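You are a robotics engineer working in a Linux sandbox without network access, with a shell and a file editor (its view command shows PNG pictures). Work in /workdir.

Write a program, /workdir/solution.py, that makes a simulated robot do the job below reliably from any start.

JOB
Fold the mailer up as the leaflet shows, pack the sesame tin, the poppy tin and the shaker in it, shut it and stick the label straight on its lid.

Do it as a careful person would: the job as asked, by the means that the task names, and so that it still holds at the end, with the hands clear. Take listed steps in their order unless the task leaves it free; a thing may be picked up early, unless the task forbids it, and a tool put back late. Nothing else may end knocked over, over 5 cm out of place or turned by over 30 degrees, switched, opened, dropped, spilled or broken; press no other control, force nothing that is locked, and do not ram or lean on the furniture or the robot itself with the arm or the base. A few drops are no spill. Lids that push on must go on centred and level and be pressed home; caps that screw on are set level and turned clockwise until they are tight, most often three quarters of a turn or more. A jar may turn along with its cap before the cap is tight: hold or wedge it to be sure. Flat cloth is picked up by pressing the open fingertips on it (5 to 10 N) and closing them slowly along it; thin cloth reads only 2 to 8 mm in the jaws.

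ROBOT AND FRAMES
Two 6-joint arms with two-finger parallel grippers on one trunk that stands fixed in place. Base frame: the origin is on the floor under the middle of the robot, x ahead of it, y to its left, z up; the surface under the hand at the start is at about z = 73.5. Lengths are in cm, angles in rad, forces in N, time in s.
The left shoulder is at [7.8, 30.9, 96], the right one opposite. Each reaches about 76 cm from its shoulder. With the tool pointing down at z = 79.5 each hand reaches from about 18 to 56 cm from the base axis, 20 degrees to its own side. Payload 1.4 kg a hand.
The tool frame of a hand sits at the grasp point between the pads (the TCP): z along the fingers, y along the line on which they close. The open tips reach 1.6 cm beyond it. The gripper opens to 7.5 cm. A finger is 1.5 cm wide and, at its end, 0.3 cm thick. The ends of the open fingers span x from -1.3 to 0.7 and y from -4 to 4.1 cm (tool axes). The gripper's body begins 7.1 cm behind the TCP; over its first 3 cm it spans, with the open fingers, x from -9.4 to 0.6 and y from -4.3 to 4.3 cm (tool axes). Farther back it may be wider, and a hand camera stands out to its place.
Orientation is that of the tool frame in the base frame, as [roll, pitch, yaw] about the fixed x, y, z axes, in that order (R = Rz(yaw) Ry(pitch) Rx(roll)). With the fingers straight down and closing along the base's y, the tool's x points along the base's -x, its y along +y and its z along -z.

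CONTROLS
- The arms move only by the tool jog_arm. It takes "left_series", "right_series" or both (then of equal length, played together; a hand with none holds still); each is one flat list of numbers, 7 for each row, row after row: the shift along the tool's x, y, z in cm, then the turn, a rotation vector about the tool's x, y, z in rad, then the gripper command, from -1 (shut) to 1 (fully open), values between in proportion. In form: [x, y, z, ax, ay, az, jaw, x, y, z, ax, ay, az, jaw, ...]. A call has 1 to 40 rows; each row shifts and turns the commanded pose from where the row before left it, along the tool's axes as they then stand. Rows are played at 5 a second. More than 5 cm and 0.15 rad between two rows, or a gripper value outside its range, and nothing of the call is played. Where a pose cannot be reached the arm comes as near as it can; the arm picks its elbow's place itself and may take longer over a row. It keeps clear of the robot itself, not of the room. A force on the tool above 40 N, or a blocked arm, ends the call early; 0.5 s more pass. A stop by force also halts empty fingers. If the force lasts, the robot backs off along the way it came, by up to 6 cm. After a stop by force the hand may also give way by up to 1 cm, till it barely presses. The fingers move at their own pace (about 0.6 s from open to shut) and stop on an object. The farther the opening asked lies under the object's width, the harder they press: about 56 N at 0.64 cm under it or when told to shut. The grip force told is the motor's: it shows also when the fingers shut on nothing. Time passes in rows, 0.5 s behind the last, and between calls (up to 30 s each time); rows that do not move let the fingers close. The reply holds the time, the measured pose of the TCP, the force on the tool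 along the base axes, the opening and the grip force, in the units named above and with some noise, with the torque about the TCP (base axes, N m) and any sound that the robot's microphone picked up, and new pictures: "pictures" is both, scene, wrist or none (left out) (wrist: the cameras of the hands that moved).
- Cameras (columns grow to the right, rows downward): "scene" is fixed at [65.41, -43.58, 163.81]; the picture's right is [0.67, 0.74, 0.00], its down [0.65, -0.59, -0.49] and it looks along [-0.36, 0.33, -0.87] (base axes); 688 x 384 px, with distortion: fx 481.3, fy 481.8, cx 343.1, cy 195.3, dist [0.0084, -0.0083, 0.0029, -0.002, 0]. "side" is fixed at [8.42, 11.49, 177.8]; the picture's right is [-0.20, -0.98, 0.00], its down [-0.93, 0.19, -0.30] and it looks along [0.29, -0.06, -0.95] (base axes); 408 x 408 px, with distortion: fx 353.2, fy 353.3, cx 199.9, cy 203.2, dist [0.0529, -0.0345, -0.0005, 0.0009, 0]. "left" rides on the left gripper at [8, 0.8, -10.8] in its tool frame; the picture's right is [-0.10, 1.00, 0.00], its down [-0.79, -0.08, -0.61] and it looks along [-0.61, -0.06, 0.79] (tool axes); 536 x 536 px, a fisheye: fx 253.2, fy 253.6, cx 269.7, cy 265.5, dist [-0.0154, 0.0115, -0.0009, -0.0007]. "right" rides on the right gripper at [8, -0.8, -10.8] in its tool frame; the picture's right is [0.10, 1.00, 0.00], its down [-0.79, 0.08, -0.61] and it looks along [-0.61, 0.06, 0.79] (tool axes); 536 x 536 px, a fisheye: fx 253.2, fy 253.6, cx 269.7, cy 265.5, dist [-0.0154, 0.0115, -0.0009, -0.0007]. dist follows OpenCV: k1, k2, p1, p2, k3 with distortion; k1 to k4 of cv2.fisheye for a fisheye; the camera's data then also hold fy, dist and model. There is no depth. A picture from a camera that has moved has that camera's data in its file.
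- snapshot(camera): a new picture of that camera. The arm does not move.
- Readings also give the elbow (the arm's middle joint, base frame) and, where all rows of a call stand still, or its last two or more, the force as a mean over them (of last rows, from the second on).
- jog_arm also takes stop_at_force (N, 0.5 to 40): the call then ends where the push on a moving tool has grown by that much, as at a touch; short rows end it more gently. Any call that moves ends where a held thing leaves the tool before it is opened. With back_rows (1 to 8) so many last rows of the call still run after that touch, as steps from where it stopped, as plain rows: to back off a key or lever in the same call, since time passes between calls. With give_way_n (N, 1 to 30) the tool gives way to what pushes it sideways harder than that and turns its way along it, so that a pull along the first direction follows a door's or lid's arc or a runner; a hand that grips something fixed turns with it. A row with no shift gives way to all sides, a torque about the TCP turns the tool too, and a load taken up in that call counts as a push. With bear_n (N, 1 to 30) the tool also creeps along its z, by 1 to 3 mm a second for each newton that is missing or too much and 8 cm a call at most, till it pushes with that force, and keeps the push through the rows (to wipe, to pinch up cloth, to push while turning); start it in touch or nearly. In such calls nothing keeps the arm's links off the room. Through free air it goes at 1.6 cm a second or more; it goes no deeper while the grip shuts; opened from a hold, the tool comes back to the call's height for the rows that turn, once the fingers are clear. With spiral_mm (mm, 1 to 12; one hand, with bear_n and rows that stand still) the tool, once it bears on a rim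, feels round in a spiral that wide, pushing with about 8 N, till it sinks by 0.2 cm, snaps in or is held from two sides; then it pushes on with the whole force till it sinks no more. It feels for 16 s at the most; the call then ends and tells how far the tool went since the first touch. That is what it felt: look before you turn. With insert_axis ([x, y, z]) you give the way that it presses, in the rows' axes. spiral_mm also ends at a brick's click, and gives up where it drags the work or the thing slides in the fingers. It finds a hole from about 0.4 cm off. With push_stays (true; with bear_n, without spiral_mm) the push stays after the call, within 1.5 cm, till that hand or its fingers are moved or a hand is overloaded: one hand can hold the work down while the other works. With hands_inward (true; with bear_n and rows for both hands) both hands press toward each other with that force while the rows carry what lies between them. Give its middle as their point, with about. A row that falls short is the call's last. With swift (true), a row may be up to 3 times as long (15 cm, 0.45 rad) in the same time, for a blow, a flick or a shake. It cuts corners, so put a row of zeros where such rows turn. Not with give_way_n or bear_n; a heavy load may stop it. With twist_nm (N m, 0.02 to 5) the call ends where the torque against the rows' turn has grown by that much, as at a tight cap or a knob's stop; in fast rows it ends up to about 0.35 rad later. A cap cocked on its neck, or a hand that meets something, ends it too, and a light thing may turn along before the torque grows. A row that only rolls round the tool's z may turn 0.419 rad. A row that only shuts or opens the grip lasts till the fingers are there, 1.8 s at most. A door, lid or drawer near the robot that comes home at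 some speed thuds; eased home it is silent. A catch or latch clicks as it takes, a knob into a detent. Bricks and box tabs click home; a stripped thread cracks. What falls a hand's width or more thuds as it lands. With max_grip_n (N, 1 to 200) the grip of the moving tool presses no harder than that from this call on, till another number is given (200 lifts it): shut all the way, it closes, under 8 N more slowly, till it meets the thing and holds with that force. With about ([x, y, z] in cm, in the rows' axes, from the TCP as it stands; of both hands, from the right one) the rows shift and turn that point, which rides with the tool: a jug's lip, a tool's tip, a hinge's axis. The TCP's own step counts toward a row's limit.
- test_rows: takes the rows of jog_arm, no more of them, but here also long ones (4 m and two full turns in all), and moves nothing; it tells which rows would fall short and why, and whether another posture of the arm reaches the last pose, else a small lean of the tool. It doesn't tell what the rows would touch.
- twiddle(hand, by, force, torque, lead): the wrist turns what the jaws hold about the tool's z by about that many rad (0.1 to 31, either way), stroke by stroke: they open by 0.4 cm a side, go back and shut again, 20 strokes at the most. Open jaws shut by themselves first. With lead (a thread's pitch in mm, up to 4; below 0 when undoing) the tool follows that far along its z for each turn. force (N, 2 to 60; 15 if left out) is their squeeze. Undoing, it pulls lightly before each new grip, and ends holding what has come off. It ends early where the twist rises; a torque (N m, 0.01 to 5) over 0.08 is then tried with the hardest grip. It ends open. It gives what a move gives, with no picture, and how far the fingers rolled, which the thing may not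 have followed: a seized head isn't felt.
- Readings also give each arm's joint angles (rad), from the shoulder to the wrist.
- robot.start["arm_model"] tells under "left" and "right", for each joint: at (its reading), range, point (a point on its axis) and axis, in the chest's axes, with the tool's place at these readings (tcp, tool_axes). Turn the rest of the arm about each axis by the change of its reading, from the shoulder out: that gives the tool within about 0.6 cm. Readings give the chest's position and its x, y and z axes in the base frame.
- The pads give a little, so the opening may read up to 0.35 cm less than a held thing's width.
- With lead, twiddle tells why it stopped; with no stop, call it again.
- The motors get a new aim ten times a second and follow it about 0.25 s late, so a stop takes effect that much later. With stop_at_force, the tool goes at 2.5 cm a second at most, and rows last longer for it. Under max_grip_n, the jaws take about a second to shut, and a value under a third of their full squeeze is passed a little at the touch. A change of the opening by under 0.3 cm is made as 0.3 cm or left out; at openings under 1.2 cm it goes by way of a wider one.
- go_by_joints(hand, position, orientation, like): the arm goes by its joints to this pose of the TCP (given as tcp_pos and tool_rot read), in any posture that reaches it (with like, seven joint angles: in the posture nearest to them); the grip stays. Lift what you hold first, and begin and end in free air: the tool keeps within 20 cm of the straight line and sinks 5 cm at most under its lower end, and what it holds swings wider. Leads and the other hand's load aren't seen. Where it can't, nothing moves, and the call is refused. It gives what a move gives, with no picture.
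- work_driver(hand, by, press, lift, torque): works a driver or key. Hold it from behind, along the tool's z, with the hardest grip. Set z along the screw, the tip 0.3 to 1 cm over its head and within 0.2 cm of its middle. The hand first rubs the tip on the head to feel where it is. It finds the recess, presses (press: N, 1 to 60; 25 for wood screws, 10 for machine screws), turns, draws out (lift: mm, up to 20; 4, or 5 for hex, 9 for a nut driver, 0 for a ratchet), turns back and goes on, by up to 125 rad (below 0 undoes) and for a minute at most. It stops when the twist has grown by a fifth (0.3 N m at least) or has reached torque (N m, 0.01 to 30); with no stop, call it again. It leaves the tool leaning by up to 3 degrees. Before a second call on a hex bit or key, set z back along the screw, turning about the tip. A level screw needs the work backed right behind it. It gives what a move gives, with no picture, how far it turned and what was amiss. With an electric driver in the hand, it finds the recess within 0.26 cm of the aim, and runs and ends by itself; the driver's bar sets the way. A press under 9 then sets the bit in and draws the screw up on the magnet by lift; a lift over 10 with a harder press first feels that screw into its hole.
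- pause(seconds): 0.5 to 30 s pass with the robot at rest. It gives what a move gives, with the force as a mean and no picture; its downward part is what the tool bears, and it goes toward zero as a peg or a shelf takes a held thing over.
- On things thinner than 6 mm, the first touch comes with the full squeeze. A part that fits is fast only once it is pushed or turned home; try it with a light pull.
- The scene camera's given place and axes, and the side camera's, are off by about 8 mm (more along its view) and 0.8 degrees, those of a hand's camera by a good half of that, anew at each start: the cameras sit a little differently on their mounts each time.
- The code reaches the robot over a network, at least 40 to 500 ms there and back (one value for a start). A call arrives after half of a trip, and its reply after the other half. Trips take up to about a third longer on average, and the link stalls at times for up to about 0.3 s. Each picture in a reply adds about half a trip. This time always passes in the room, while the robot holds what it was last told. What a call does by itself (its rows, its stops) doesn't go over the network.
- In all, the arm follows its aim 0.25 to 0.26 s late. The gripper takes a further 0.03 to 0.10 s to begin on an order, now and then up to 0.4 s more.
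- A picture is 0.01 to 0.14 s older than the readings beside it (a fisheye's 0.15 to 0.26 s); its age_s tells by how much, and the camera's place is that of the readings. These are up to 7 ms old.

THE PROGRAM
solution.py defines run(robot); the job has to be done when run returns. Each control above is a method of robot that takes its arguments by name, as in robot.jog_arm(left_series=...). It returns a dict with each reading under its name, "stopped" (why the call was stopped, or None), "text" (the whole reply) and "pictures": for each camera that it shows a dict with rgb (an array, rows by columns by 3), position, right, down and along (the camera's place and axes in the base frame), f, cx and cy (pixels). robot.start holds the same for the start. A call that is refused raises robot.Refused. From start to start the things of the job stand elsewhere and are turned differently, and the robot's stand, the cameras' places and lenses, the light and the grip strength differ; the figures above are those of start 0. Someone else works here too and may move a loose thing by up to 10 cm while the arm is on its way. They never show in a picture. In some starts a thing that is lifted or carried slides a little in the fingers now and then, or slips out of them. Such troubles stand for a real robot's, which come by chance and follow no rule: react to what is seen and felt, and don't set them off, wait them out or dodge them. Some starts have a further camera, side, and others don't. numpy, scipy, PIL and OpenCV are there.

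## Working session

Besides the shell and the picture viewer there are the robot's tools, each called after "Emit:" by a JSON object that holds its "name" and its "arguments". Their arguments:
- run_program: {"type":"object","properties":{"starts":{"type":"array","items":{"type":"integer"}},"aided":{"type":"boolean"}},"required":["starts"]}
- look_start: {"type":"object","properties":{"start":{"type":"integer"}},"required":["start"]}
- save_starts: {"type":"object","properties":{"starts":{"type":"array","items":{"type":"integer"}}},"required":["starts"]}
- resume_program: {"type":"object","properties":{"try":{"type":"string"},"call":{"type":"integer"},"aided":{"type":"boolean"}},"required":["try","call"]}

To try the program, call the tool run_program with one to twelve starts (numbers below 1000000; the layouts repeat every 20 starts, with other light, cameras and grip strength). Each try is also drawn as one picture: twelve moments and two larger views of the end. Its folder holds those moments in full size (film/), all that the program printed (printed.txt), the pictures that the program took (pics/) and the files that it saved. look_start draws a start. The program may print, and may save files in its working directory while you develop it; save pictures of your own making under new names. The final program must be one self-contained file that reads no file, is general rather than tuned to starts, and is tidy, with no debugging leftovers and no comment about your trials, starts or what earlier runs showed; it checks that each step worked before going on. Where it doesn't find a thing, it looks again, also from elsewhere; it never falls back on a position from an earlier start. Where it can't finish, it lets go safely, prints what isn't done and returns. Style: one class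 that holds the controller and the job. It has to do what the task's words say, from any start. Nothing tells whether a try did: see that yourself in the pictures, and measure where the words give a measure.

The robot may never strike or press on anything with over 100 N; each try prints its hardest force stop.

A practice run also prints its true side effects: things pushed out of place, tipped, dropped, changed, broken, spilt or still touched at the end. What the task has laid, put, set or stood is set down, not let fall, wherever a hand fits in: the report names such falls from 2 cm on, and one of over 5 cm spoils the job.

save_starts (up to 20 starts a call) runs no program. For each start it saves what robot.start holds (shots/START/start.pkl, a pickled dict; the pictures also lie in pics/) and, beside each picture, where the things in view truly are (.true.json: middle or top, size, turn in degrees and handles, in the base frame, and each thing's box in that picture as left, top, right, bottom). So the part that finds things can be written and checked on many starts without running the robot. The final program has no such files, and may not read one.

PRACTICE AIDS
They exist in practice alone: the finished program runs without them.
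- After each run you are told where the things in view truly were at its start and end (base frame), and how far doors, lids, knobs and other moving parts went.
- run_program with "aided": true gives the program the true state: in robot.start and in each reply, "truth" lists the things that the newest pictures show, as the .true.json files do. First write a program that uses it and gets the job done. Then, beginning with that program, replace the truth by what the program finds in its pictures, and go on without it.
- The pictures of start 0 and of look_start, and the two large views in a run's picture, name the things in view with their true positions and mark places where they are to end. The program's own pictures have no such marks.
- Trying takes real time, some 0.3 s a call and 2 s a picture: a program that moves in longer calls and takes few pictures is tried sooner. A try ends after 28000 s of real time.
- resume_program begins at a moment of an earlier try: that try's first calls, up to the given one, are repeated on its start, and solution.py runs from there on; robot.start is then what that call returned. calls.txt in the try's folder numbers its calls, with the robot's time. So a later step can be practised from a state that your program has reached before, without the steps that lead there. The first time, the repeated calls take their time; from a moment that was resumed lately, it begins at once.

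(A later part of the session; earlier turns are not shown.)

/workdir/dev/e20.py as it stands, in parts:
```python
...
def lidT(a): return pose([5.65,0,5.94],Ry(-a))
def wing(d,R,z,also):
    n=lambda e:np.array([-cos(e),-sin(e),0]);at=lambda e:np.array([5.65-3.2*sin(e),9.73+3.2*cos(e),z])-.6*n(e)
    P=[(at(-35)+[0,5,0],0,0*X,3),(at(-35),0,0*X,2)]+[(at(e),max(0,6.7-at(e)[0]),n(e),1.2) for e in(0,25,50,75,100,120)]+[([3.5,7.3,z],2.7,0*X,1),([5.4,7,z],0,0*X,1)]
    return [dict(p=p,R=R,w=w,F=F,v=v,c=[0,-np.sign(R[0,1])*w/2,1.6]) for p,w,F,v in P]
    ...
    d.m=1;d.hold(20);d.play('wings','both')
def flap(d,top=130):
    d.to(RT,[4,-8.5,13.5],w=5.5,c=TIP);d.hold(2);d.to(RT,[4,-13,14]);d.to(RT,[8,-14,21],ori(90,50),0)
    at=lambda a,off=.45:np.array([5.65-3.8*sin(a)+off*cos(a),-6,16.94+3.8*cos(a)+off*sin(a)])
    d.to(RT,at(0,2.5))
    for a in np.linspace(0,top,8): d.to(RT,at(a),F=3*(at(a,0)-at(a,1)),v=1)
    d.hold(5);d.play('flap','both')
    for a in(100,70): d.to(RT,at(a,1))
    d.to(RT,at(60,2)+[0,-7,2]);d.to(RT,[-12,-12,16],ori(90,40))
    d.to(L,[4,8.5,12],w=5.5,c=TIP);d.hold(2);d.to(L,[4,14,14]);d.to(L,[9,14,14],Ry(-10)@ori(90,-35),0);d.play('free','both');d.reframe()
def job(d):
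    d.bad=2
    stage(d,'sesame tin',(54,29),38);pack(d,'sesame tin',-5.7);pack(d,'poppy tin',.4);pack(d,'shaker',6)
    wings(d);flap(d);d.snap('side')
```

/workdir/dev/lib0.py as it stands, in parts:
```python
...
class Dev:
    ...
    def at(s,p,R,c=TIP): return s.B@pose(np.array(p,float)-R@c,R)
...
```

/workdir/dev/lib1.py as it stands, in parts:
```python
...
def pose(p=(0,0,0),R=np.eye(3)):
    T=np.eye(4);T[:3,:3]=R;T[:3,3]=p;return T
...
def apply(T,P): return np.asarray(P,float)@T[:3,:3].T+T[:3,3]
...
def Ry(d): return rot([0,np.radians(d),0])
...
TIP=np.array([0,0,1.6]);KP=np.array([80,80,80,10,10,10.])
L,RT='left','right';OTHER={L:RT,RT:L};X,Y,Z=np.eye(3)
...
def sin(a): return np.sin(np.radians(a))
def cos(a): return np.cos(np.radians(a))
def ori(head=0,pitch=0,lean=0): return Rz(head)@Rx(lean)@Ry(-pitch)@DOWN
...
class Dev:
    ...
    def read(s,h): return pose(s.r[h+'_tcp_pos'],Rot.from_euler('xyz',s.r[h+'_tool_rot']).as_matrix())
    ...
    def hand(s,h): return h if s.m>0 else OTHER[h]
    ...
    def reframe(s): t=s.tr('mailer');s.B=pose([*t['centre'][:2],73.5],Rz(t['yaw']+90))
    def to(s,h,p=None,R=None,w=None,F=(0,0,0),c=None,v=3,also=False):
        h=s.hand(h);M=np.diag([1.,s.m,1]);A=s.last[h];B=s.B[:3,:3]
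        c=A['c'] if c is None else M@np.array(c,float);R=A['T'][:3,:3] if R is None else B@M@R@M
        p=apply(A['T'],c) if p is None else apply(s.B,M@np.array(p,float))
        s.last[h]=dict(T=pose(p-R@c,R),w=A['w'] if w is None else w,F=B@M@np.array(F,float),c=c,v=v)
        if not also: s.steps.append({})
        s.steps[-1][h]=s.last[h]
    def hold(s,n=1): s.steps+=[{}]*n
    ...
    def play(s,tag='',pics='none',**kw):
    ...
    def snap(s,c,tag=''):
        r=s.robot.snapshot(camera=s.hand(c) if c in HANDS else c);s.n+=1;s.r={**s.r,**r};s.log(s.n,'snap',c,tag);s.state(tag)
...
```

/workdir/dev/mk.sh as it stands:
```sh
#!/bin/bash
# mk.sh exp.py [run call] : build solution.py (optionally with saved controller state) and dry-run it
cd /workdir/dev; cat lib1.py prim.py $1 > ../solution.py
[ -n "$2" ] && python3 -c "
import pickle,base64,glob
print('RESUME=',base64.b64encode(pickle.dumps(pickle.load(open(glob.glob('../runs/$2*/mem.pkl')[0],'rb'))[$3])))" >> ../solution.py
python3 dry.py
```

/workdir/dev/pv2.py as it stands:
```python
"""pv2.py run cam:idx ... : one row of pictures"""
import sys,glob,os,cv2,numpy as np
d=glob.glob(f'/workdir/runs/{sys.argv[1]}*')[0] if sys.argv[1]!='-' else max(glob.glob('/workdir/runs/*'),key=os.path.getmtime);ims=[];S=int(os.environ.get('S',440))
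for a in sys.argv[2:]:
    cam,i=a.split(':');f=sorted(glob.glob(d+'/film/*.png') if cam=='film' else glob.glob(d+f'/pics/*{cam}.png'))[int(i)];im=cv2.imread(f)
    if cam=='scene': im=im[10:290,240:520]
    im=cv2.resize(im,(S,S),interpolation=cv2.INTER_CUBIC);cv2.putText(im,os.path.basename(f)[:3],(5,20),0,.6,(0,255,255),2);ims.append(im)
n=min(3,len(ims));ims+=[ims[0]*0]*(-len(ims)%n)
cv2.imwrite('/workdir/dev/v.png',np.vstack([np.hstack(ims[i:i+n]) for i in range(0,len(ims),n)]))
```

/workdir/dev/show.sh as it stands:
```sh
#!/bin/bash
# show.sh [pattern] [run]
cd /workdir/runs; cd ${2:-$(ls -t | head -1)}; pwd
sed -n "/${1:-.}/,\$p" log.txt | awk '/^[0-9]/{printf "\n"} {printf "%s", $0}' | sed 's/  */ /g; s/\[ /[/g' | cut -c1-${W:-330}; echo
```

View /workdir/dev/v.png

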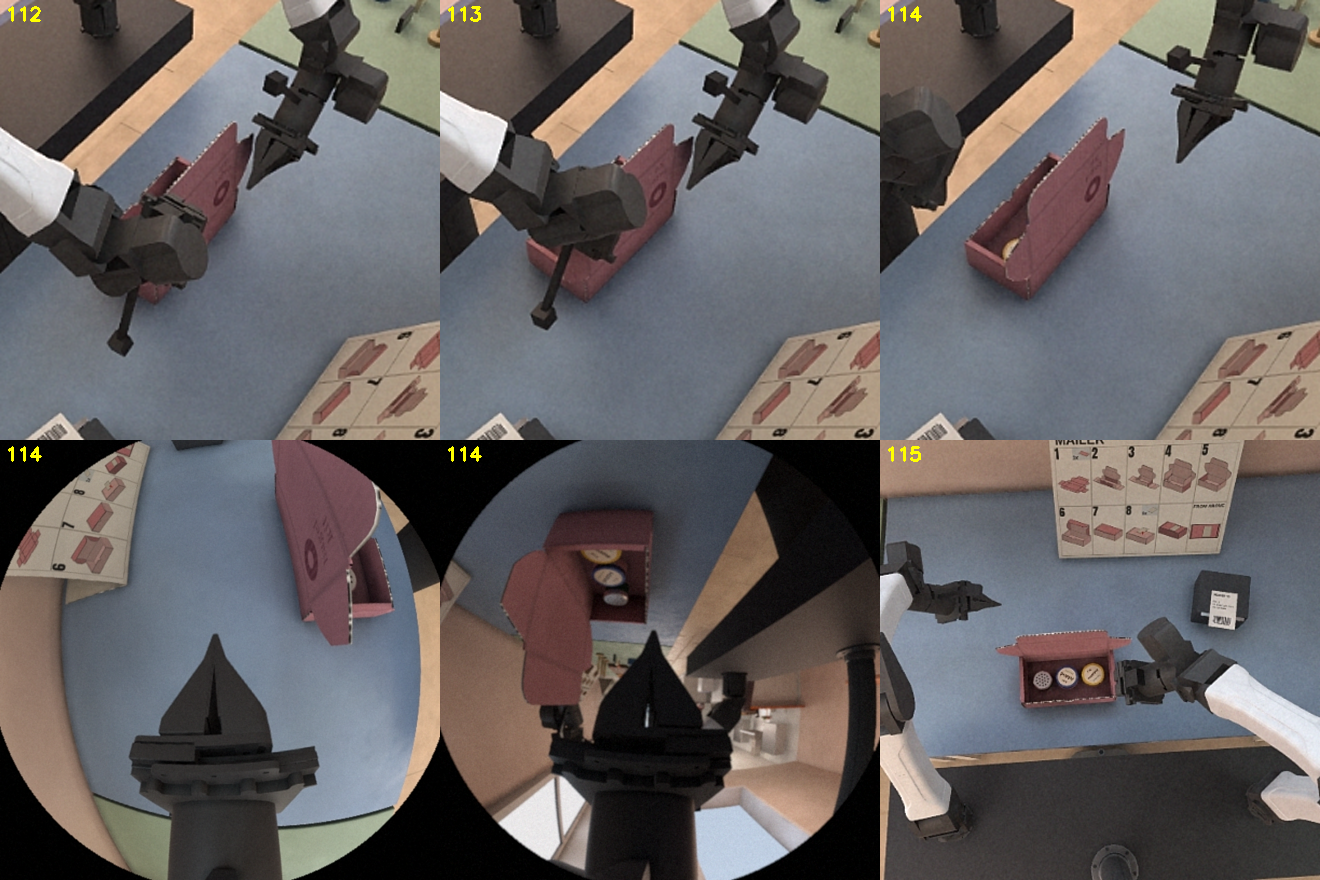

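```bash
cd /workdir/dev
python3 - <<'E'
s=open('e20.py').read()
s=s[:s.index('def wing(')]+'''def wing(d,R,z,r=3.6):
    n=lambda e:np.array([-cos(e),-sin(e),0]);at=lambda e:np.array([5.65-r*sin(e),9.73+r*cos(e),z])-.6*n(e)
    P=[(at(-35)+[0,5,0],0,0*X,3),(at(-35),0,0*X,2)]+[(at(e),max(0,6.7-at(e)[0]),n(e),1.2) for e in(0,25,50,75,100,120)]+[([3.3,7,z],2.9,0*X,1),([5.4,6.8,z],0,0*X,1)]
    for i,(p,w,F,v) in enumerate(P):
        d.to(L,p=p,R=R,w=w,F=F,v=v,c=[0,-np.sign(R[0,1])*w/2,1.6])
        if i in(4,7): d.play('sweep','scene')
    d.hold(2)
def holdside(d):
    p=np.array([-1,-10.5,3]);R=ori(0,25);d.to(RT,p-7*R[:,2],R,4,c=TIP);d.to(RT,p);d.hold();d.to(RT,w=0);d.hold(2);d.to(RT,F=-8*Z)
def wings(d):
    d.to(L,[-2,23,12],Ry(-10)@ori(0,0),0);d.to(L,[6,20,11],Ry(-10)@ori(90,-35),0)
    holdside(d);d.play('hold','scene');d.reframe();wing(d,ori(90,-48),11.3);d.play('lwing','both')
    d.to(RT);d.to(RT,w=3);d.hold(2);d.to(RT,[-3,-10.5,9]);d.to(RT,[-3,-20,14],ori(45,35),0);d.to(RT,[7,-21,15],ori(90,50),0);d.play('go','scene');d.reframe()
    d.m=-1;wing(d,ori(-90,60),13.5);d.m=1;d.hold(20);d.play('rwing','both')
'''+s[s.index('def flap('):s.index('def job')]+'''def job(d):
    d.bad=2;d.reframe();wings(d);flap(d);d.snap('side')
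'''
open('e21.py','w').write(s)
E
./mk.sh e21.py 048 77
```

```text
calls 12 time 44
```

Emit:
{"name": "resume_program", "arguments": {"try": "048_start16", "call": 77, "aided": true}}

```text
start 16: the program ran to its end; ended at 366 s after 12 calls; force stops 0; side effects: none; picture: runs/049_start16/film.png
truly, at the start (base frame, cm): mailer middle [28.3, -1.7, 73.6], turned -89.0 degrees; sesame tin middle [66.3, 25.2, 74.7], turned -146.0 degrees; mailer inside top [28.7, -1.7, 73.8], turned -89.0 degrees; poppy tin middle [54.9, 18.0, 74.7], turned -46.0 degrees; shaker middle [45.6, 27.9, 75.2], turned 151.0 degrees; label middle [48.3, -29.9, 81.0], turned -102.0 degrees; mailer left inner wall middle [27.8, 18.5, 73.6], turned to 0.0 degrees (shut 90.0, open 0.0); mailer left wall top middle [27.9, 15.3, 73.6], turned to 0.0 degrees (shut 90.0, open 0.0); mailer left back ear middle [36.4, 11.5, 73.6], turned to 0.0 degrees (shut 90.0, open 0.0); mailer left outer wall middle [28.0, 12.1, 73.6], turned to 0.0 degrees (shut 90.0, open 0.0); mailer left lid wing middle [45.0, 10.5, 73.6], turned to 0.0 degrees (shut 90.0, open 0.0); mailer right outer wall middle [28.6, -15.4, 73.6], turned to 0.0 degrees (shut 90.0, open 0.0); mailer right front ear middle [20.2, -14.9, 73.6], turned to -0.0 degrees (shut 90.0, open 0.0); mailer front wall middle [19.8, -1.9, 73.6], turned to -0.0 degrees (shut 90.0, open 0.0); mailer right wall top middle [28.7, -18.7, 73.6], turned to 0.0 degrees (shut 90.0, open 0.0); mailer left front ear middle [19.6, 11.1, 73.6], turned to -0.0 degrees (shut 90.0, open 0.0)
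truly, at the end (base frame, cm): mailer middle [34.8, 7.3, 73.6], turned -87.0 degrees; sesame tin middle [35.8, 1.2, 75.0], turned 134.0 degrees; mailer inside top [35.2, 7.3, 73.8], turned -87.0 degrees; poppy tin middle [35.3, 7.6, 75.0], turned -118.0 degrees; shaker middle [34.5, 13.4, 75.5], turned 65.0 degrees; label middle [48.3, -29.9, 81.0], turned -102.0 degrees; mailer left lid wing middle [39.3, 19.3, 85.0], turned to 4.6 degrees (shut 90.0, open 0.0); mailer right wall top middle [35.3, -3.3, 79.5], turned to 86.0 degrees (shut 90.0, open 0.0); mailer right lid wing middle [40.6, -4.3, 85.0], turned to 1.4 degrees (shut 90.0, open 0.0); mailer right outer wall middle [35.3, -3.6, 76.6], turned to 89.5 degrees (shut 90.0, open 0.0); mailer right inner wall middle [35.3, -2.9, 76.6], turned to 93.3 degrees (shut 90.0, open 0.0); mailer lid middle [40.1, 7.5, 84.9], turned to 1.4 degrees (shut 90.0, open 0.0); mailer tuck flap middle [39.7, 7.5, 93.0], turned to 0.5 degrees (shut 90.0, open 0.0); mailer left wall top middle [34.3, 17.8, 79.5], turned to 84.3 degrees (shut 90.0, open 0.0); mailer left outer wall middle [34.3, 18.1, 76.6], turned to 89.5 degrees (shut 90.0, open 0.0); mailer left inner wall middle [34.3, 17.4, 76.7], turned to 94.9 degrees (shut 90.0, open 0.0)
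truly, parts that move: mailer left inner wall turns from 90 (shut) to 0 (open) degrees: 0 at the start, 0 to 94.9 on the way, 94.9 at the end; mailer left wall top turns from 90 (shut) to 0 (open) degrees: 0 at the start, 0 to 84.3 on the way, 84.3 at the end; mailer left back ear turns from 90 (shut) to 0 (open) degrees: 0 at the start, 0 to 0 on the way, 0 at the end; mailer left outer wall turns from 90 (shut) to 0 (open) degrees: 0 at the start, 0 to 89.5 on the way, 89.5 at the end; mailer left lid wing turns from 90 (shut) to 0 (open) degrees: 0 at the start, 0 to 17.2 on the way, 4.6 at the end; mailer right outer wall turns from 90 (shut) to 0 (open) degrees: 0 at the start, 0 to 90.3 on the way, 89.5 at the end; mailer right front ear turns from 90 (shut) to 0 (open) degrees: -0 at the start, -0 to 89.8 on the way, 89.8 at the end; mailer front wall turns from 90 (shut) to 0 (open) degrees: -0 at the start, -0 to 89.5 on the way, 89.5 at the end
```

```bash
cd /workdir/dev; ./show.sh; python3 pv2.py - scene:-3 scene:-2 scene:-1 left:-1 right:-1 side:-1
```

```text
/workdir/runs/049_start16

78 hold t 329 l [5.7 19.7 10.7] e [-0.3 -0.3 -0.3] F [0 0 0] w 0.0 r [-1.1 -10.5 3. ] e [-0.1 -0. -0. ] F [-1 0 0] w 0.9 M=[40.6,7.3,73.7]0/0 RIW=94
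79 hold t 330 l [5.7 19.7 10.7] e [-0.3 -0.3 -0.3] F [1 0 1] w 0.0 r [-1.1 -10.5 2.9] e [-0.1 0. -0.1] F [0 2 8] w 0.9 
80 sweep t 333 l [3.8 12.7 11.2] e [0.5 0.2 -0.1] F [8 4 -3] w 3.4 LLW=9 M=[40.3,7.2,73.7]1/0
81 sweep t 335 the right forearm leant on something, up to 5 N l [3.9 9.1 11.6] e [1.6 0.6 0.3] F [4 5 1] w 4.4 L=8 LLW=17 M=[40.0,7.0,73.6]3/0 RWT=87
82 lwing t 337 l [5.6 6.8 11.5] e [0.2 -0. 0.2] F [-1 0 1] w 0.0 L=2 LLW=7 TF=-1
83 go t 343 r [6.8 -21.1 14.8] e [-0.2 -0.1 -0.2] F [-11 2 -1] w 0.0 BW=91 LLW=5 M=[40.0,7.1,73.6]3/0 RWT=86
84 sweep t 345 r [2.7 -12.3 13.4] e [-0.6 0.2 -0.1] F [2 -1 -1] w 3.4 M=[38.4,7.4,73.6]-3/0 RLW=2
85 sweep t 348 r [2.3 -8.2 13.8] e [0.1 0.2 0.3] F [-2 0 0] w 4.4 M=[37.7,7.7,73.6]-6/0 RIW=93 RLW=1
86 rwing t 353 r [5.1 -6.8 13.5] e [-0.3 -0. -0. ] F [-2 -1 0] w 0.0 
87 flap t 361 r [3. -6.9 13.6] e [0.5 -0.9 -1.3] F [-1 -1 0] w 0.0 L=3 M=[37.0,7.5,73.6]-9/0 TF=0
88 free t 366 l [9.2 13.8 14.1] e [0.2 -0.2 0.1] F [-1 0 -1] w 0.0 r [-12.4 -12.1 15.7] e [-0.4 -0.1 -0.3] F [2 1 0] w 0.0 FW=90 L=1 M=[34.8,7.3,73.6]3/0
89 snap side 
```

View /workdir/dev/v.png

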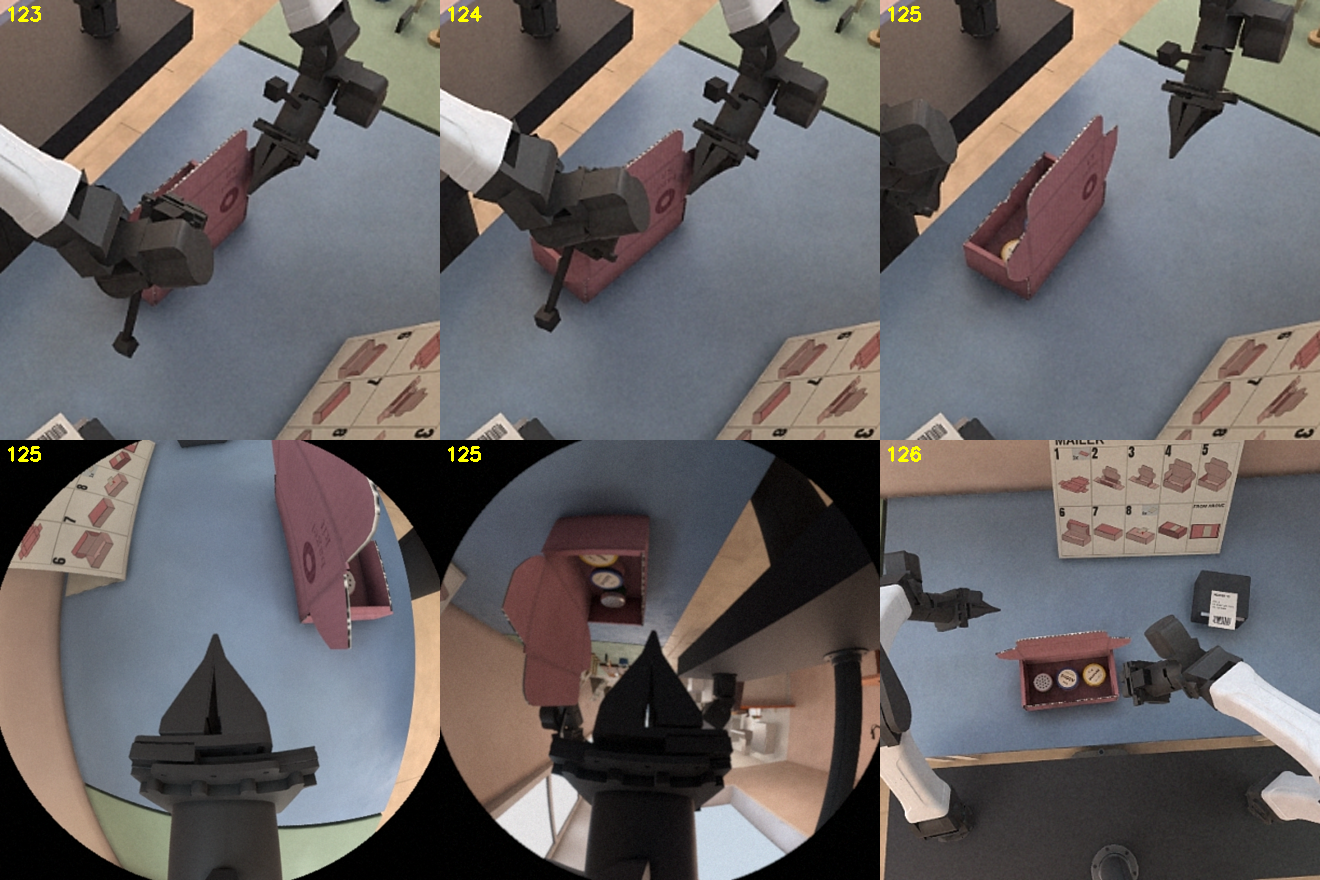

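```bash
cd /workdir/dev; python3 - <<'E'
s=open('e21.py').read()
s=s[:s.index('def wing(')]+'''def wing(d,R,z,r=3.7):
    n=lambda e:np.array([-cos(e),-sin(e),0]);at=lambda e:np.array([5.65-r*sin(e)-np.interp(e,[0,15,60,110],[0,1.2,.8,0]),9.73+r*cos(e),z])-.6*n(e)
    P=[(at(-35)+[0,5,0],0,0*X,3),(at(-35),0,0*X,2)]+[(at(e),max(0,6.7-at(e)[0]),2.3*n(e),1.2) for e in(0,15,45,75,100,120)]+[([3.3,7,z],2.9,0*X,1),([5.4,6.8,z],0,0*X,1)]
    for i,(p,w,F,v) in enumerate(P):
        d.to(L,p=p,R=R,w=w,F=F,v=v,c=[0,-np.sign(R[0,1])*w/2,1.6])
        if i in(4,6): d.play('sweep','scene')
    d.hold(2);d.play('wing','both')
    if d.r[d.hand(L)+'_width']<.3 and hasattr(d.robot,'test_rows'): raise Stop
def holdfront(d,v=-2):
    p=np.array([-5.65,v,3]);R=ori(90,25);d.to(RT,[-7,-14,11],R,4,c=TIP);d.to(RT,p-6*R[:,2]);d.to(RT,p);d.hold();d.to(RT,w=0);d.hold(2);d.to(RT,F=-16*Z)
def wings(d):
    d.to(L,[-2,23,12],Ry(-10)@ori(0,0),0);d.to(L,[6,20,11],Ry(-10)@ori(90,-35),0)
    holdfront(d);d.play('hold','scene');d.reframe();wing(d,ori(90,-48),11.3)
    d.to(L,F=-10*Z);d.to(RT);d.to(RT,w=3);d.hold(2);d.to(RT,[-5.65,-5,9]);d.to(RT,[-4,-20,14],ori(90,40),0);d.to(RT,[7,-21,15],ori(90,50),0);d.play('go','scene');d.reframe()
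    d.m=-1;wing(d,ori(-90,60),13.5);d.m=1;d.hold(20)
'''+s[s.index('def flap('):]
s=s.replace("off*cos(a),-6,","off*cos(a)-np.interp(a,[0,15,60,110],[0,.8,.5,0]),-3,")
open('e21.py','w').write(s)
E
./mk.sh e21.py 048 77
```

```text
calls 13 time 48
```

Emit:
{"name": "resume_program", "arguments": {"try": "048_start16", "call": 77, "aided": true}}

```text
start 16: the program ran to its end; ended at 369 s after 13 calls; force stops 0; side effects: none; picture: runs/050_start16/film.png
truly, at the start (base frame, cm): mailer middle [28.3, -1.7, 73.6], turned -89.0 degrees; sesame tin middle [66.3, 25.2, 74.7], turned -146.0 degrees; mailer inside top [28.7, -1.7, 73.8], turned -89.0 degrees; poppy tin middle [54.9, 18.0, 74.7], turned -46.0 degrees; shaker middle [45.6, 27.9, 75.2], turned 151.0 degrees; label middle [48.3, -29.9, 81.0], turned -102.0 degrees; mailer left inner wall middle [27.8, 18.5, 73.6], turned to 0.0 degrees (shut 90.0, open 0.0); mailer left wall top middle [27.9, 15.3, 73.6], turned to 0.0 degrees (shut 90.0, open 0.0); mailer left back ear middle [36.4, 11.5, 73.6], turned to 0.0 degrees (shut 90.0, open 0.0); mailer left outer wall middle [28.0, 12.1, 73.6], turned to 0.0 degrees (shut 90.0, open 0.0); mailer left lid wing middle [45.0, 10.5, 73.6], turned to 0.0 degrees (shut 90.0, open 0.0); mailer right outer wall middle [28.6, -15.4, 73.6], turned to 0.0 degrees (shut 90.0, open 0.0); mailer right front ear middle [20.2, -14.9, 73.6], turned to -0.0 degrees (shut 90.0, open 0.0); mailer front wall middle [19.8, -1.9, 73.6], turned to -0.0 degrees (shut 90.0, open 0.0); mailer right wall top middle [28.7, -18.7, 73.6], turned to 0.0 degrees (shut 90.0, open 0.0); mailer left front ear middle [19.6, 11.1, 73.6], turned to -0.0 degrees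 (shut 90.0, open 0.0)
truly, at the end (base frame, cm): mailer middle [40.1, 6.7, 73.6], turned -90.0 degrees; sesame tin middle [40.8, 0.7, 75.0], turned 130.0 degrees; mailer inside top [40.5, 6.7, 73.8], turned -90.0 degrees; poppy tin middle [40.6, 6.9, 75.0], turned -121.0 degrees; shaker middle [40.1, 12.7, 75.5], turned 63.0 degrees; label middle [48.3, -29.9, 81.0], turned -102.0 degrees; mailer left lid wing middle [43.6, 15.9, 85.0], turned to 103.6 degrees (shut 90.0, open 0.0); mailer left wall top middle [40.2, 17.2, 79.5], turned to 84.4 degrees (shut 90.0, open 0.0); mailer right wall top middle [40.1, -3.8, 79.5], turned to 85.8 degrees (shut 90.0, open 0.0); mailer left outer wall middle [40.2, 17.5, 76.6], turned to 89.5 degrees (shut 90.0, open 0.0); mailer left inner wall middle [40.2, 16.8, 76.7], turned to 94.9 degrees (shut 90.0, open 0.0); mailer right lid wing middle [43.4, -2.7, 85.0], turned to 100.4 degrees (shut 90.0, open 0.0); mailer lid middle [45.6, 6.6, 84.9], turned to 0.7 degrees (shut 90.0, open 0.0); mailer tuck flap middle [44.7, 6.6, 92.9], turned to 15.2 degrees (shut 90.0, open 0.0); mailer right front ear middle [36.9, -3.8, 76.4], turned to 89.5 degrees (shut 90.0, open 0.0); mailer right outer wall middle [40.1, -4.2, 76.6], turned to 89.5 degrees (shut 90.0, open 0.0)
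truly, parts that move: mailer left inner wall turns from 90 (shut) to 0 (open) degrees: 0 at the start, 0 to 94.9 on the way, 94.9 at the end; mailer left wall top turns from 90 (shut) to 0 (open) degrees: 0 at the start, 0 to 84.4 on the way, 84.4 at the end; mailer left back ear turns from 90 (shut) to 0 (open) degrees: 0 at the start, 0 to 0 on the way, 0 at the end; mailer left outer wall turns from 90 (shut) to 0 (open) degrees: 0 at the start, 0 to 89.6 on the way, 89.5 at the end; mailer left lid wing turns from 90 (shut) to 0 (open) degrees: 0 at the start, 0 to 172 on the way, 103.6 at the end; mailer right outer wall turns from 90 (shut) to 0 (open) degrees: 0 at the start, 0 to 89.5 on the way, 89.5 at the end; mailer right front ear turns from 90 (shut) to 0 (open) degrees: -0 at the start, -0 to 89.5 on the way, 89.5 at the end; mailer front wall turns from 90 (shut) to 0 (open) degrees: -0 at the start, -0 to 91.3 on the way, 90.4 at the end
```

```bash
cd /workdir/dev; ./show.sh; python3 pv2.py - scene:-3 scene:-2 scene:-1 left:-1 right:-1 left:-2
```

```text
/workdir/runs/050_start16

78 hold t 329 l [5.7 19.7 10.8] e [-0.3 -0.3 -0.2] F [0 0 1] w 0.0 r [-6.6 -15. 11.1] e [-0.2 -0.1 -0.2] F [0 -1 0] w 3.9 
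79 hold t 333 l [5.7 19.7 10.8] e [-0.3 -0.3 -0.2] F [0 0 1] w 0.0 r [-5.9 -2.1 2.7] e [-0.2 -0.1 -0.3] F [-4 -5 15] w 0.2 FW=90 M=[40.5,7.5,73.6]0/0
80 sweep t 336 l [3.3 12.5 11. ] e [0.7 -0.3 -0.3] F [13 4 -4] w 4.2 BW=91 FW=91 LLW=29 M=[40.5,7.6,73.7]0/1
81 sweep t 337 l [2.3 10. 11.2] e [0.6 0.3 -0.1] F [-4 2 0] w 5.0 L=7 LLW=104
82 wing t 340 l [5.2 7.3 11.3] e [-0.2 0.5 -0. ] F [-2 4 2] w 0.6 FW=90 L=0 LLW=172 M=[40.5,7.6,73.6]0/0 TF=-1
83 go t 345 l [5.2 7.2 11.2] e [-0.2 0.4 -0.1] F [-2 4 11] w 0.5 r [6.7 -21.1 14.9] e [-0.3 -0.1 -0.1] F [-11 3 -1] w 0.0 BW=90 M=[40.5,7.5,73.7]1/0
84 sweep t 348 r [2.1 -12.7 13.5] e [-0.4 0.1 0. ] F [12 -1 -1] w 4.1 M=[40.4,7.4,73.6]0/0 RLW=53
85 sweep t 349 r [1.3 -9.4 13.6] e [-0.4 0.3 0.1] F [-6 -3 0] w 5.0 M=[40.5,7.3,73.7]1/0 RLW=98
86 wing t 351 r [5.4 -7.7 13.5] e [0. -0.9 -0. ] F [-4 -4 2] w 0.5 RLW=172
87 flap t 360 r [4.8 -3. 20.6] e [0.7 0. -0.1] F [8 3 1] w 0.0 L=2 M=[40.5,7.2,73.6]0/0 RLW=100 TF=14
88 flap t 364 r [5.4 -2.7 17.2] e [3. 0.3 2.4] F [-1 -1 5] w 0.0 TF=35
89 free t 369 l [8.9 13.8 14. ] e [-0.1 -0.2 0. ] F [-5 -1 0] w 0.0 r [-12.3 -12.1 15.9] e [-0.3 -0.1 -0.1] F [1 0 0] w 0.0 L=1 LLW=104 M=[40.1,6.7,73.6]0/0 TF=15
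90 snap side 
```

View /workdir/dev/v.png

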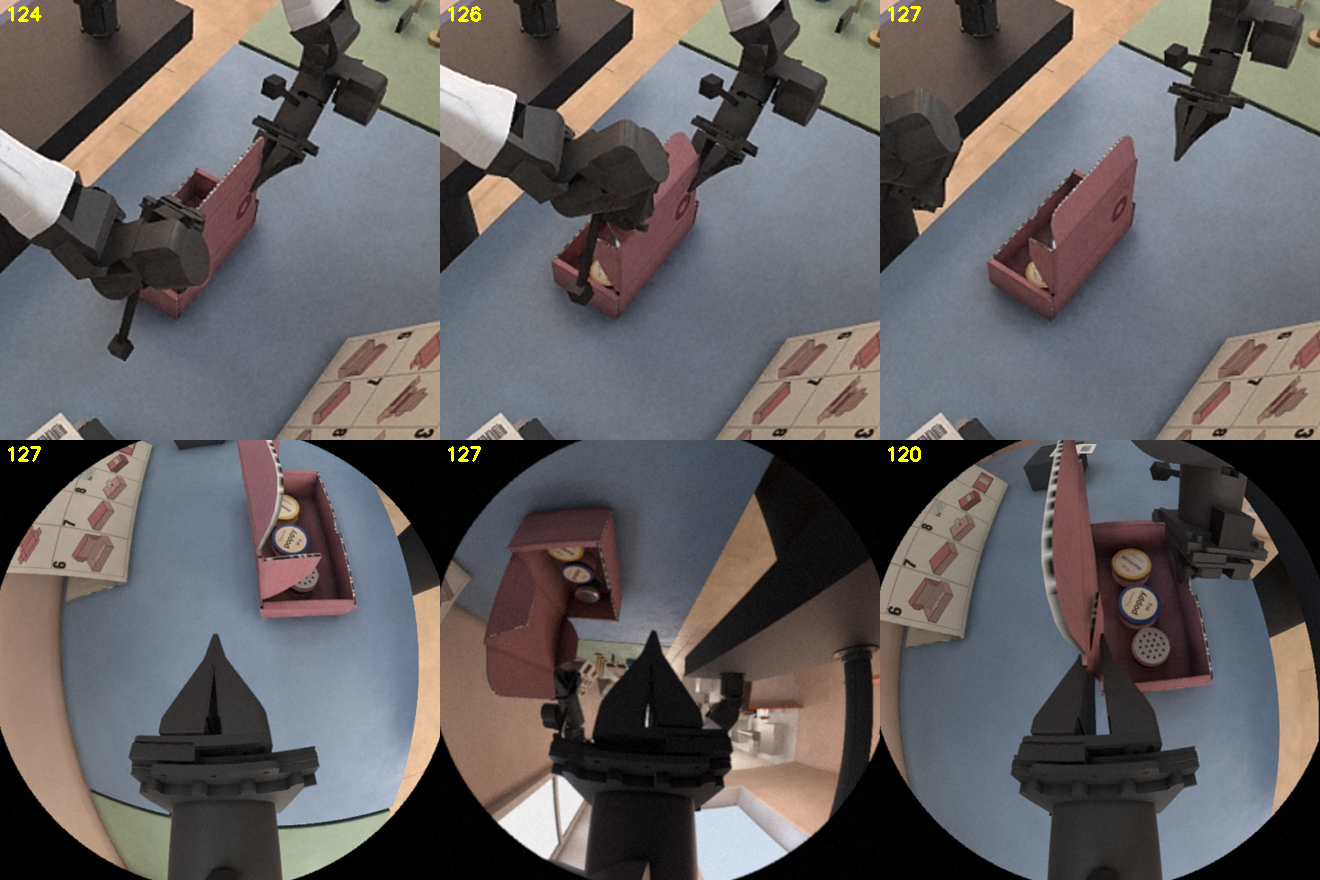

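```bash
cd /workdir/dev
cat > e22.py <<'E'
def lidT(a): return pose([5.65,0,5.94],Ry(-a))
def flap(d,top=125,r=4.2):
    d.to(RT,[4,-8.5,13.5],w=5.5,c=TIP);d.hold(2);d.to(RT,[4,-13,14]);d.to(RT,[8,-14,21],ori(90,50),0)
    n=lambda a:np.array([-cos(a),0,-sin(a)]);at=lambda a,off=.45:np.array([5.65-r*sin(a)-np.interp(a,[0,15,60,110],[0,1,.7,0]),-3,16.94+r*cos(a)])-off*n(a)
    d.to(RT,at(0,2.5));d.to(RT,at(0))
    for a in(15,40,65,90,110,top):
        d.to(RT,at(a),F=5*n(a),v=1)
        if a in(40,90): d.play('flap','scene')
    d.hold(5);d.play('flap','both')
    for a in(100,70): d.to(RT,at(a,1))
    d.to(RT,at(60,2)+[0,-9,2]);d.to(RT,[-12,-14,14],ori(90,40))
def lid(d,top=68):
    R=ori(90,-48);at=lambda a,p=(-.25,7,5.36),**k:d.to(L,apply(lidT(a),p),Ry(-a)@R,c=TIP,**k)
    for a in np.linspace(0,top,5)[1:]: at(a,F=-(4+a/15)*Z)
    d.hold(12);d.play('lid','both')
    for a in(50,32): at(a,F=-2*Z)
    at(32,(-1.5,8.5,5.8),w=5);d.hold(2);at(32,(-1.5,14,8));d.to(L,[5,14,17],Ry(-15)@ori(90,-30),0);d.play('free','both');d.reframe()
def shut(d):
    R=Ry(-10)@ori(90,-22)
    def A(a,off=.4,F=3,s=9,**k): d.to(L,apply(lidT(a),[off,3,s]),Ry(np.interp(a,[30,60],[0,-5]))@ori(90,-22),0,F=-F*Z,**k)
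    def B(u,z,F=0,**k): d.to(RT,[u,-4,z],Ry(-25)@ori(90,40),0,c=TIP,F=F*X,**k)
    A(32,3,0);B(-12,9.5,also=True);A(32,1,0,v=1)
    for a in(40,48,55): A(a,v=.7)
    d.play('half','both')
    B(-7,13);B(-6.8,10.5,v=1);d.to(RT,[-6.2,-4,9.2],F=2*X-2*Z,v=.6);B(-4.6,8.4,4,v=.6);d.play('flapin','both')
    A(63,v=.5);B(-4.9,7.4,4,also=True);d.play('enter','both')
    A(75,F=6,v=.5);B(-5.3,6.9,2,also=True);d.play('in','both')
    B(-9,8);A(90,F=10,v=.5);d.hold(10);d.play('shut','both');A(90,F=0);A(90,6,0);d.to(L,[-3,20,13],ori(0,20),3);d.to(RT,[-3,-20,13],ori(0,20),3,also=True);d.hold(10);d.play('free','both')
def job(d):
    d.bad=2;d.hold(20);flap(d);lid(d);shut(d)
E
./mk.sh e22.py 050 86
```

```text
90 lid t 21  LIMIT left [-0.   0.9  2.6 -1.5  0.7  1.6]
93 flapin cam-body:1.1
95 in cam-body:1.2
96 shut cam-finger:0.6 cam-body:0.8
calls 11 time 44
```

```bash
cd /workdir/dev; sed -i 's/top=68/top=63/; s/\[off,3,s\]/[off,5,s]/; s/@ori(90,-22),0,F/@ori(90,-28),0,F/' e22.py; ./mk.sh e22.py 050 86
```

```text
calls 11 time 44
```

Emit:
{"name": "resume_program", "arguments": {"try": "050_start16", "call": 86, "aided": true}}

```text
start 16: the program ran to its end; ended at 395 s after 11 calls; force stops 0; side effects: none; picture: runs/051_start16/film.png
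truly, at the start (base frame, cm): mailer middle [28.3, -1.7, 73.6], turned -89.0 degrees; sesame tin middle [66.3, 25.2, 74.7], turned -146.0 degrees; mailer inside top [28.7, -1.7, 73.8], turned -89.0 degrees; poppy tin middle [54.9, 18.0, 74.7], turned -46.0 degrees; shaker middle [45.6, 27.9, 75.2], turned 151.0 degrees; label middle [48.3, -29.9, 81.0], turned -102.0 degrees; mailer left inner wall middle [27.8, 18.5, 73.6], turned to 0.0 degrees (shut 90.0, open 0.0); mailer left wall top middle [27.9, 15.3, 73.6], turned to 0.0 degrees (shut 90.0, open 0.0); mailer left back ear middle [36.4, 11.5, 73.6], turned to 0.0 degrees (shut 90.0, open 0.0); mailer left outer wall middle [28.0, 12.1, 73.6], turned to 0.0 degrees (shut 90.0, open 0.0); mailer left lid wing middle [45.0, 10.5, 73.6], turned to 0.0 degrees (shut 90.0, open 0.0); mailer right outer wall middle [28.6, -15.4, 73.6], turned to 0.0 degrees (shut 90.0, open 0.0); mailer right front ear middle [20.2, -14.9, 73.6], turned to -0.0 degrees (shut 90.0, open 0.0); mailer front wall middle [19.8, -1.9, 73.6], turned to -0.0 degrees (shut 90.0, open 0.0); mailer right wall top middle [28.7, -18.7, 73.6], turned to 0.0 degrees (shut 90.0, open 0.0); mailer left front ear middle [19.6, 11.1, 73.6], turned to -0.0 degrees (shut 90.0, open 0.0)
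truly, at the end (base frame, cm): mailer middle [41.6, 8.4, 73.6], turned -64.0 degrees; sesame tin middle [44.9, 3.1, 75.0], turned 156.0 degrees; poppy tin middle [42.2, 9.0, 75.0], turned -95.0 degrees; shaker middle [39.0, 14.2, 75.5], turned 90.0 degrees; label middle [48.3, -29.9, 81.0], turned -102.0 degrees; mailer left lid wing middle [37.4, 16.6, 81.2], turned to 102.4 degrees (shut 90.0, open 0.0); mailer left wall top middle [37.0, 17.9, 79.5], turned to 84.4 degrees (shut 90.0, open 0.0); mailer left outer wall middle [36.9, 18.2, 76.6], turned to 89.5 degrees (shut 90.0, open 0.0); mailer left inner wall middle [37.2, 17.5, 76.7], turned to 94.9 degrees (shut 90.0, open 0.0); mailer right front ear middle [43.3, -2.5, 76.4], turned to 89.5 degrees (shut 90.0, open 0.0); mailer right lid wing middle [45.5, -0.2, 81.2], turned to 97.8 degrees (shut 90.0, open 0.0); mailer right wall top middle [46.1, -1.1, 79.5], turned to 85.8 degrees (shut 90.0, open 0.0); mailer right outer wall middle [46.3, -1.4, 76.6], turned to 89.5 degrees (shut 90.0, open 0.0); mailer right inner wall middle [46.0, -0.8, 76.6], turned to 93.4 degrees (shut 90.0, open 0.0); mailer lid middle [42.6, 8.9, 82.8], turned to 51.4 degrees (shut 90.0, open 0.0); mailer tuck flap middle [36.6, 6.0, 87.2], turned to 11.9 degrees (shut 90.0, open 0.0)
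truly, parts that move: mailer left inner wall turns from 90 (shut) to 0 (open) degrees: 0 at the start, 0 to 94.9 on the way, 94.9 at the end; mailer left wall top turns from 90 (shut) to 0 (open) degrees: 0 at the start, 0 to 84.4 on the way, 84.4 at the end; mailer left back ear turns from 90 (shut) to 0 (open) degrees: 0 at the start, 0 to 0 on the way, 0 at the end; mailer left outer wall turns from 90 (shut) to 0 (open) degrees: 0 at the start, 0 to 89.6 on the way, 89.5 at the end; mailer left lid wing turns from 90 (shut) to 0 (open) degrees: 0 at the start, 0 to 172 on the way, 102.4 at the end; mailer right outer wall turns from 90 (shut) to 0 (open) degrees: 0 at the start, 0 to 89.5 on the way, 89.5 at the end; mailer right front ear turns from 90 (shut) to 0 (open) degrees: -0 at the start, -0 to 89.5 on the way, 89.5 at the end; mailer front wall turns from 90 (shut) to 0 (open) degrees: -0 at the start, -0 to 91.3 on the way, 90.4 at the end
```

```bash
cd /workdir/dev; ./show.sh; python3 pv2.py - scene:-6 scene:-5 scene:-1 right:-6 right:-5 right:-1
```

```text
/workdir/runs/051_start16

87 flap t 360 r [3.9 -3.2 20.8] e [1.5 -0.2 0.4] F [10 2 5] w 0.0 L=3 M=[40.3,7.2,73.6]-1/0 RLW=100 TF=15
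88 flap t 361 r [4. -3.1 19.3] e [2.8 -0.1 1.9] F [3 -1 9] w 0.0 BW=91 TF=26
89 flap t 364 r [5.5 -3.3 16.5] e [3.5 -0.3 1.6] F [0 -1 5] w 0.0 M=[40.3,7.1,73.6]-1/0 TF=36
90 lid t 372 l [0.5 6.7 8.2] e [-0.2 -0.3 0. ] F [1 -1 7] w 0.5 r [-12.5 -14.2 13.7] e [-0.5 -0.2 -0.3] F [2 0 0] w 0.0 L=63 M=[40.3,6.8,73.7]1/0 TF=16
91 free t 375 l [4.8 13.8 17. ] e [-0.2 -0.2 -0. ] F [1 1 -2] w 0.0 L=31 LLW=104 M=[40.5,6.7,73.6]2/0
92 half t 379 l [-1.4 5.4 10.8] e [0.1 0.4 -0.6] F [2 1 0] w 0.0 r [-12.4 -4.4 9. ] e [-0.4 -0.4 -0.5] F [0 -1 1] w 0.0 L=56 LLW=103
93 flapin t 382 r [-3.2 -4.9 8.8] e [1.4 -0.9 0.4] F [-4 -4 -3] w 0.0 M=[42.6,7.7,73.6]21/0 TF=9
94 enter t 383 l [-1.3 5.2 10.4] e [0.9 0.2 0. ] F [4 1 3] w 0.0 r [-3.4 -4.8 7.8] e [1.5 -0.8 0.4] F [-1 -2 2] w 0.0 L=59 M=[42.9,7.8,73.6]23/0 TF=10
95 in t 384 l [-2.1 5.1 8.4] e [0.8 0.1 -0.3] F [3 1 6] w 0.0 r [-5.1 -5.1 6.3] e [0.2 -1.1 -0.6] F [-1 0 0] w 0.0 L=74 M=[42.8,8.1,73.6]24/0 TF=6
96 shut t 388 l [-3.8 5.7 6.3] e [-0.4 0.7 -0. ] F [-1 3 16] w 0.0 r [-9.3 -4.2 7.8] e [-0.3 -0.2 -0.2] F [1 1 0] w 0.0 L=88 M=[41.6,8.8,73.6]25/0 RLW=98 TF=12
97 free t 395 l [-3.3 20. 12.9] e [-0.3 -0. -0.1] F [2 -1 1] w 3.1 r [-3. -20. 12.8] e [-0. -0. -0.2] F [-1 -2 -1] w 3.1 L=51 LLW=102 M=[41.6,8.4,73.6]26/0
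```

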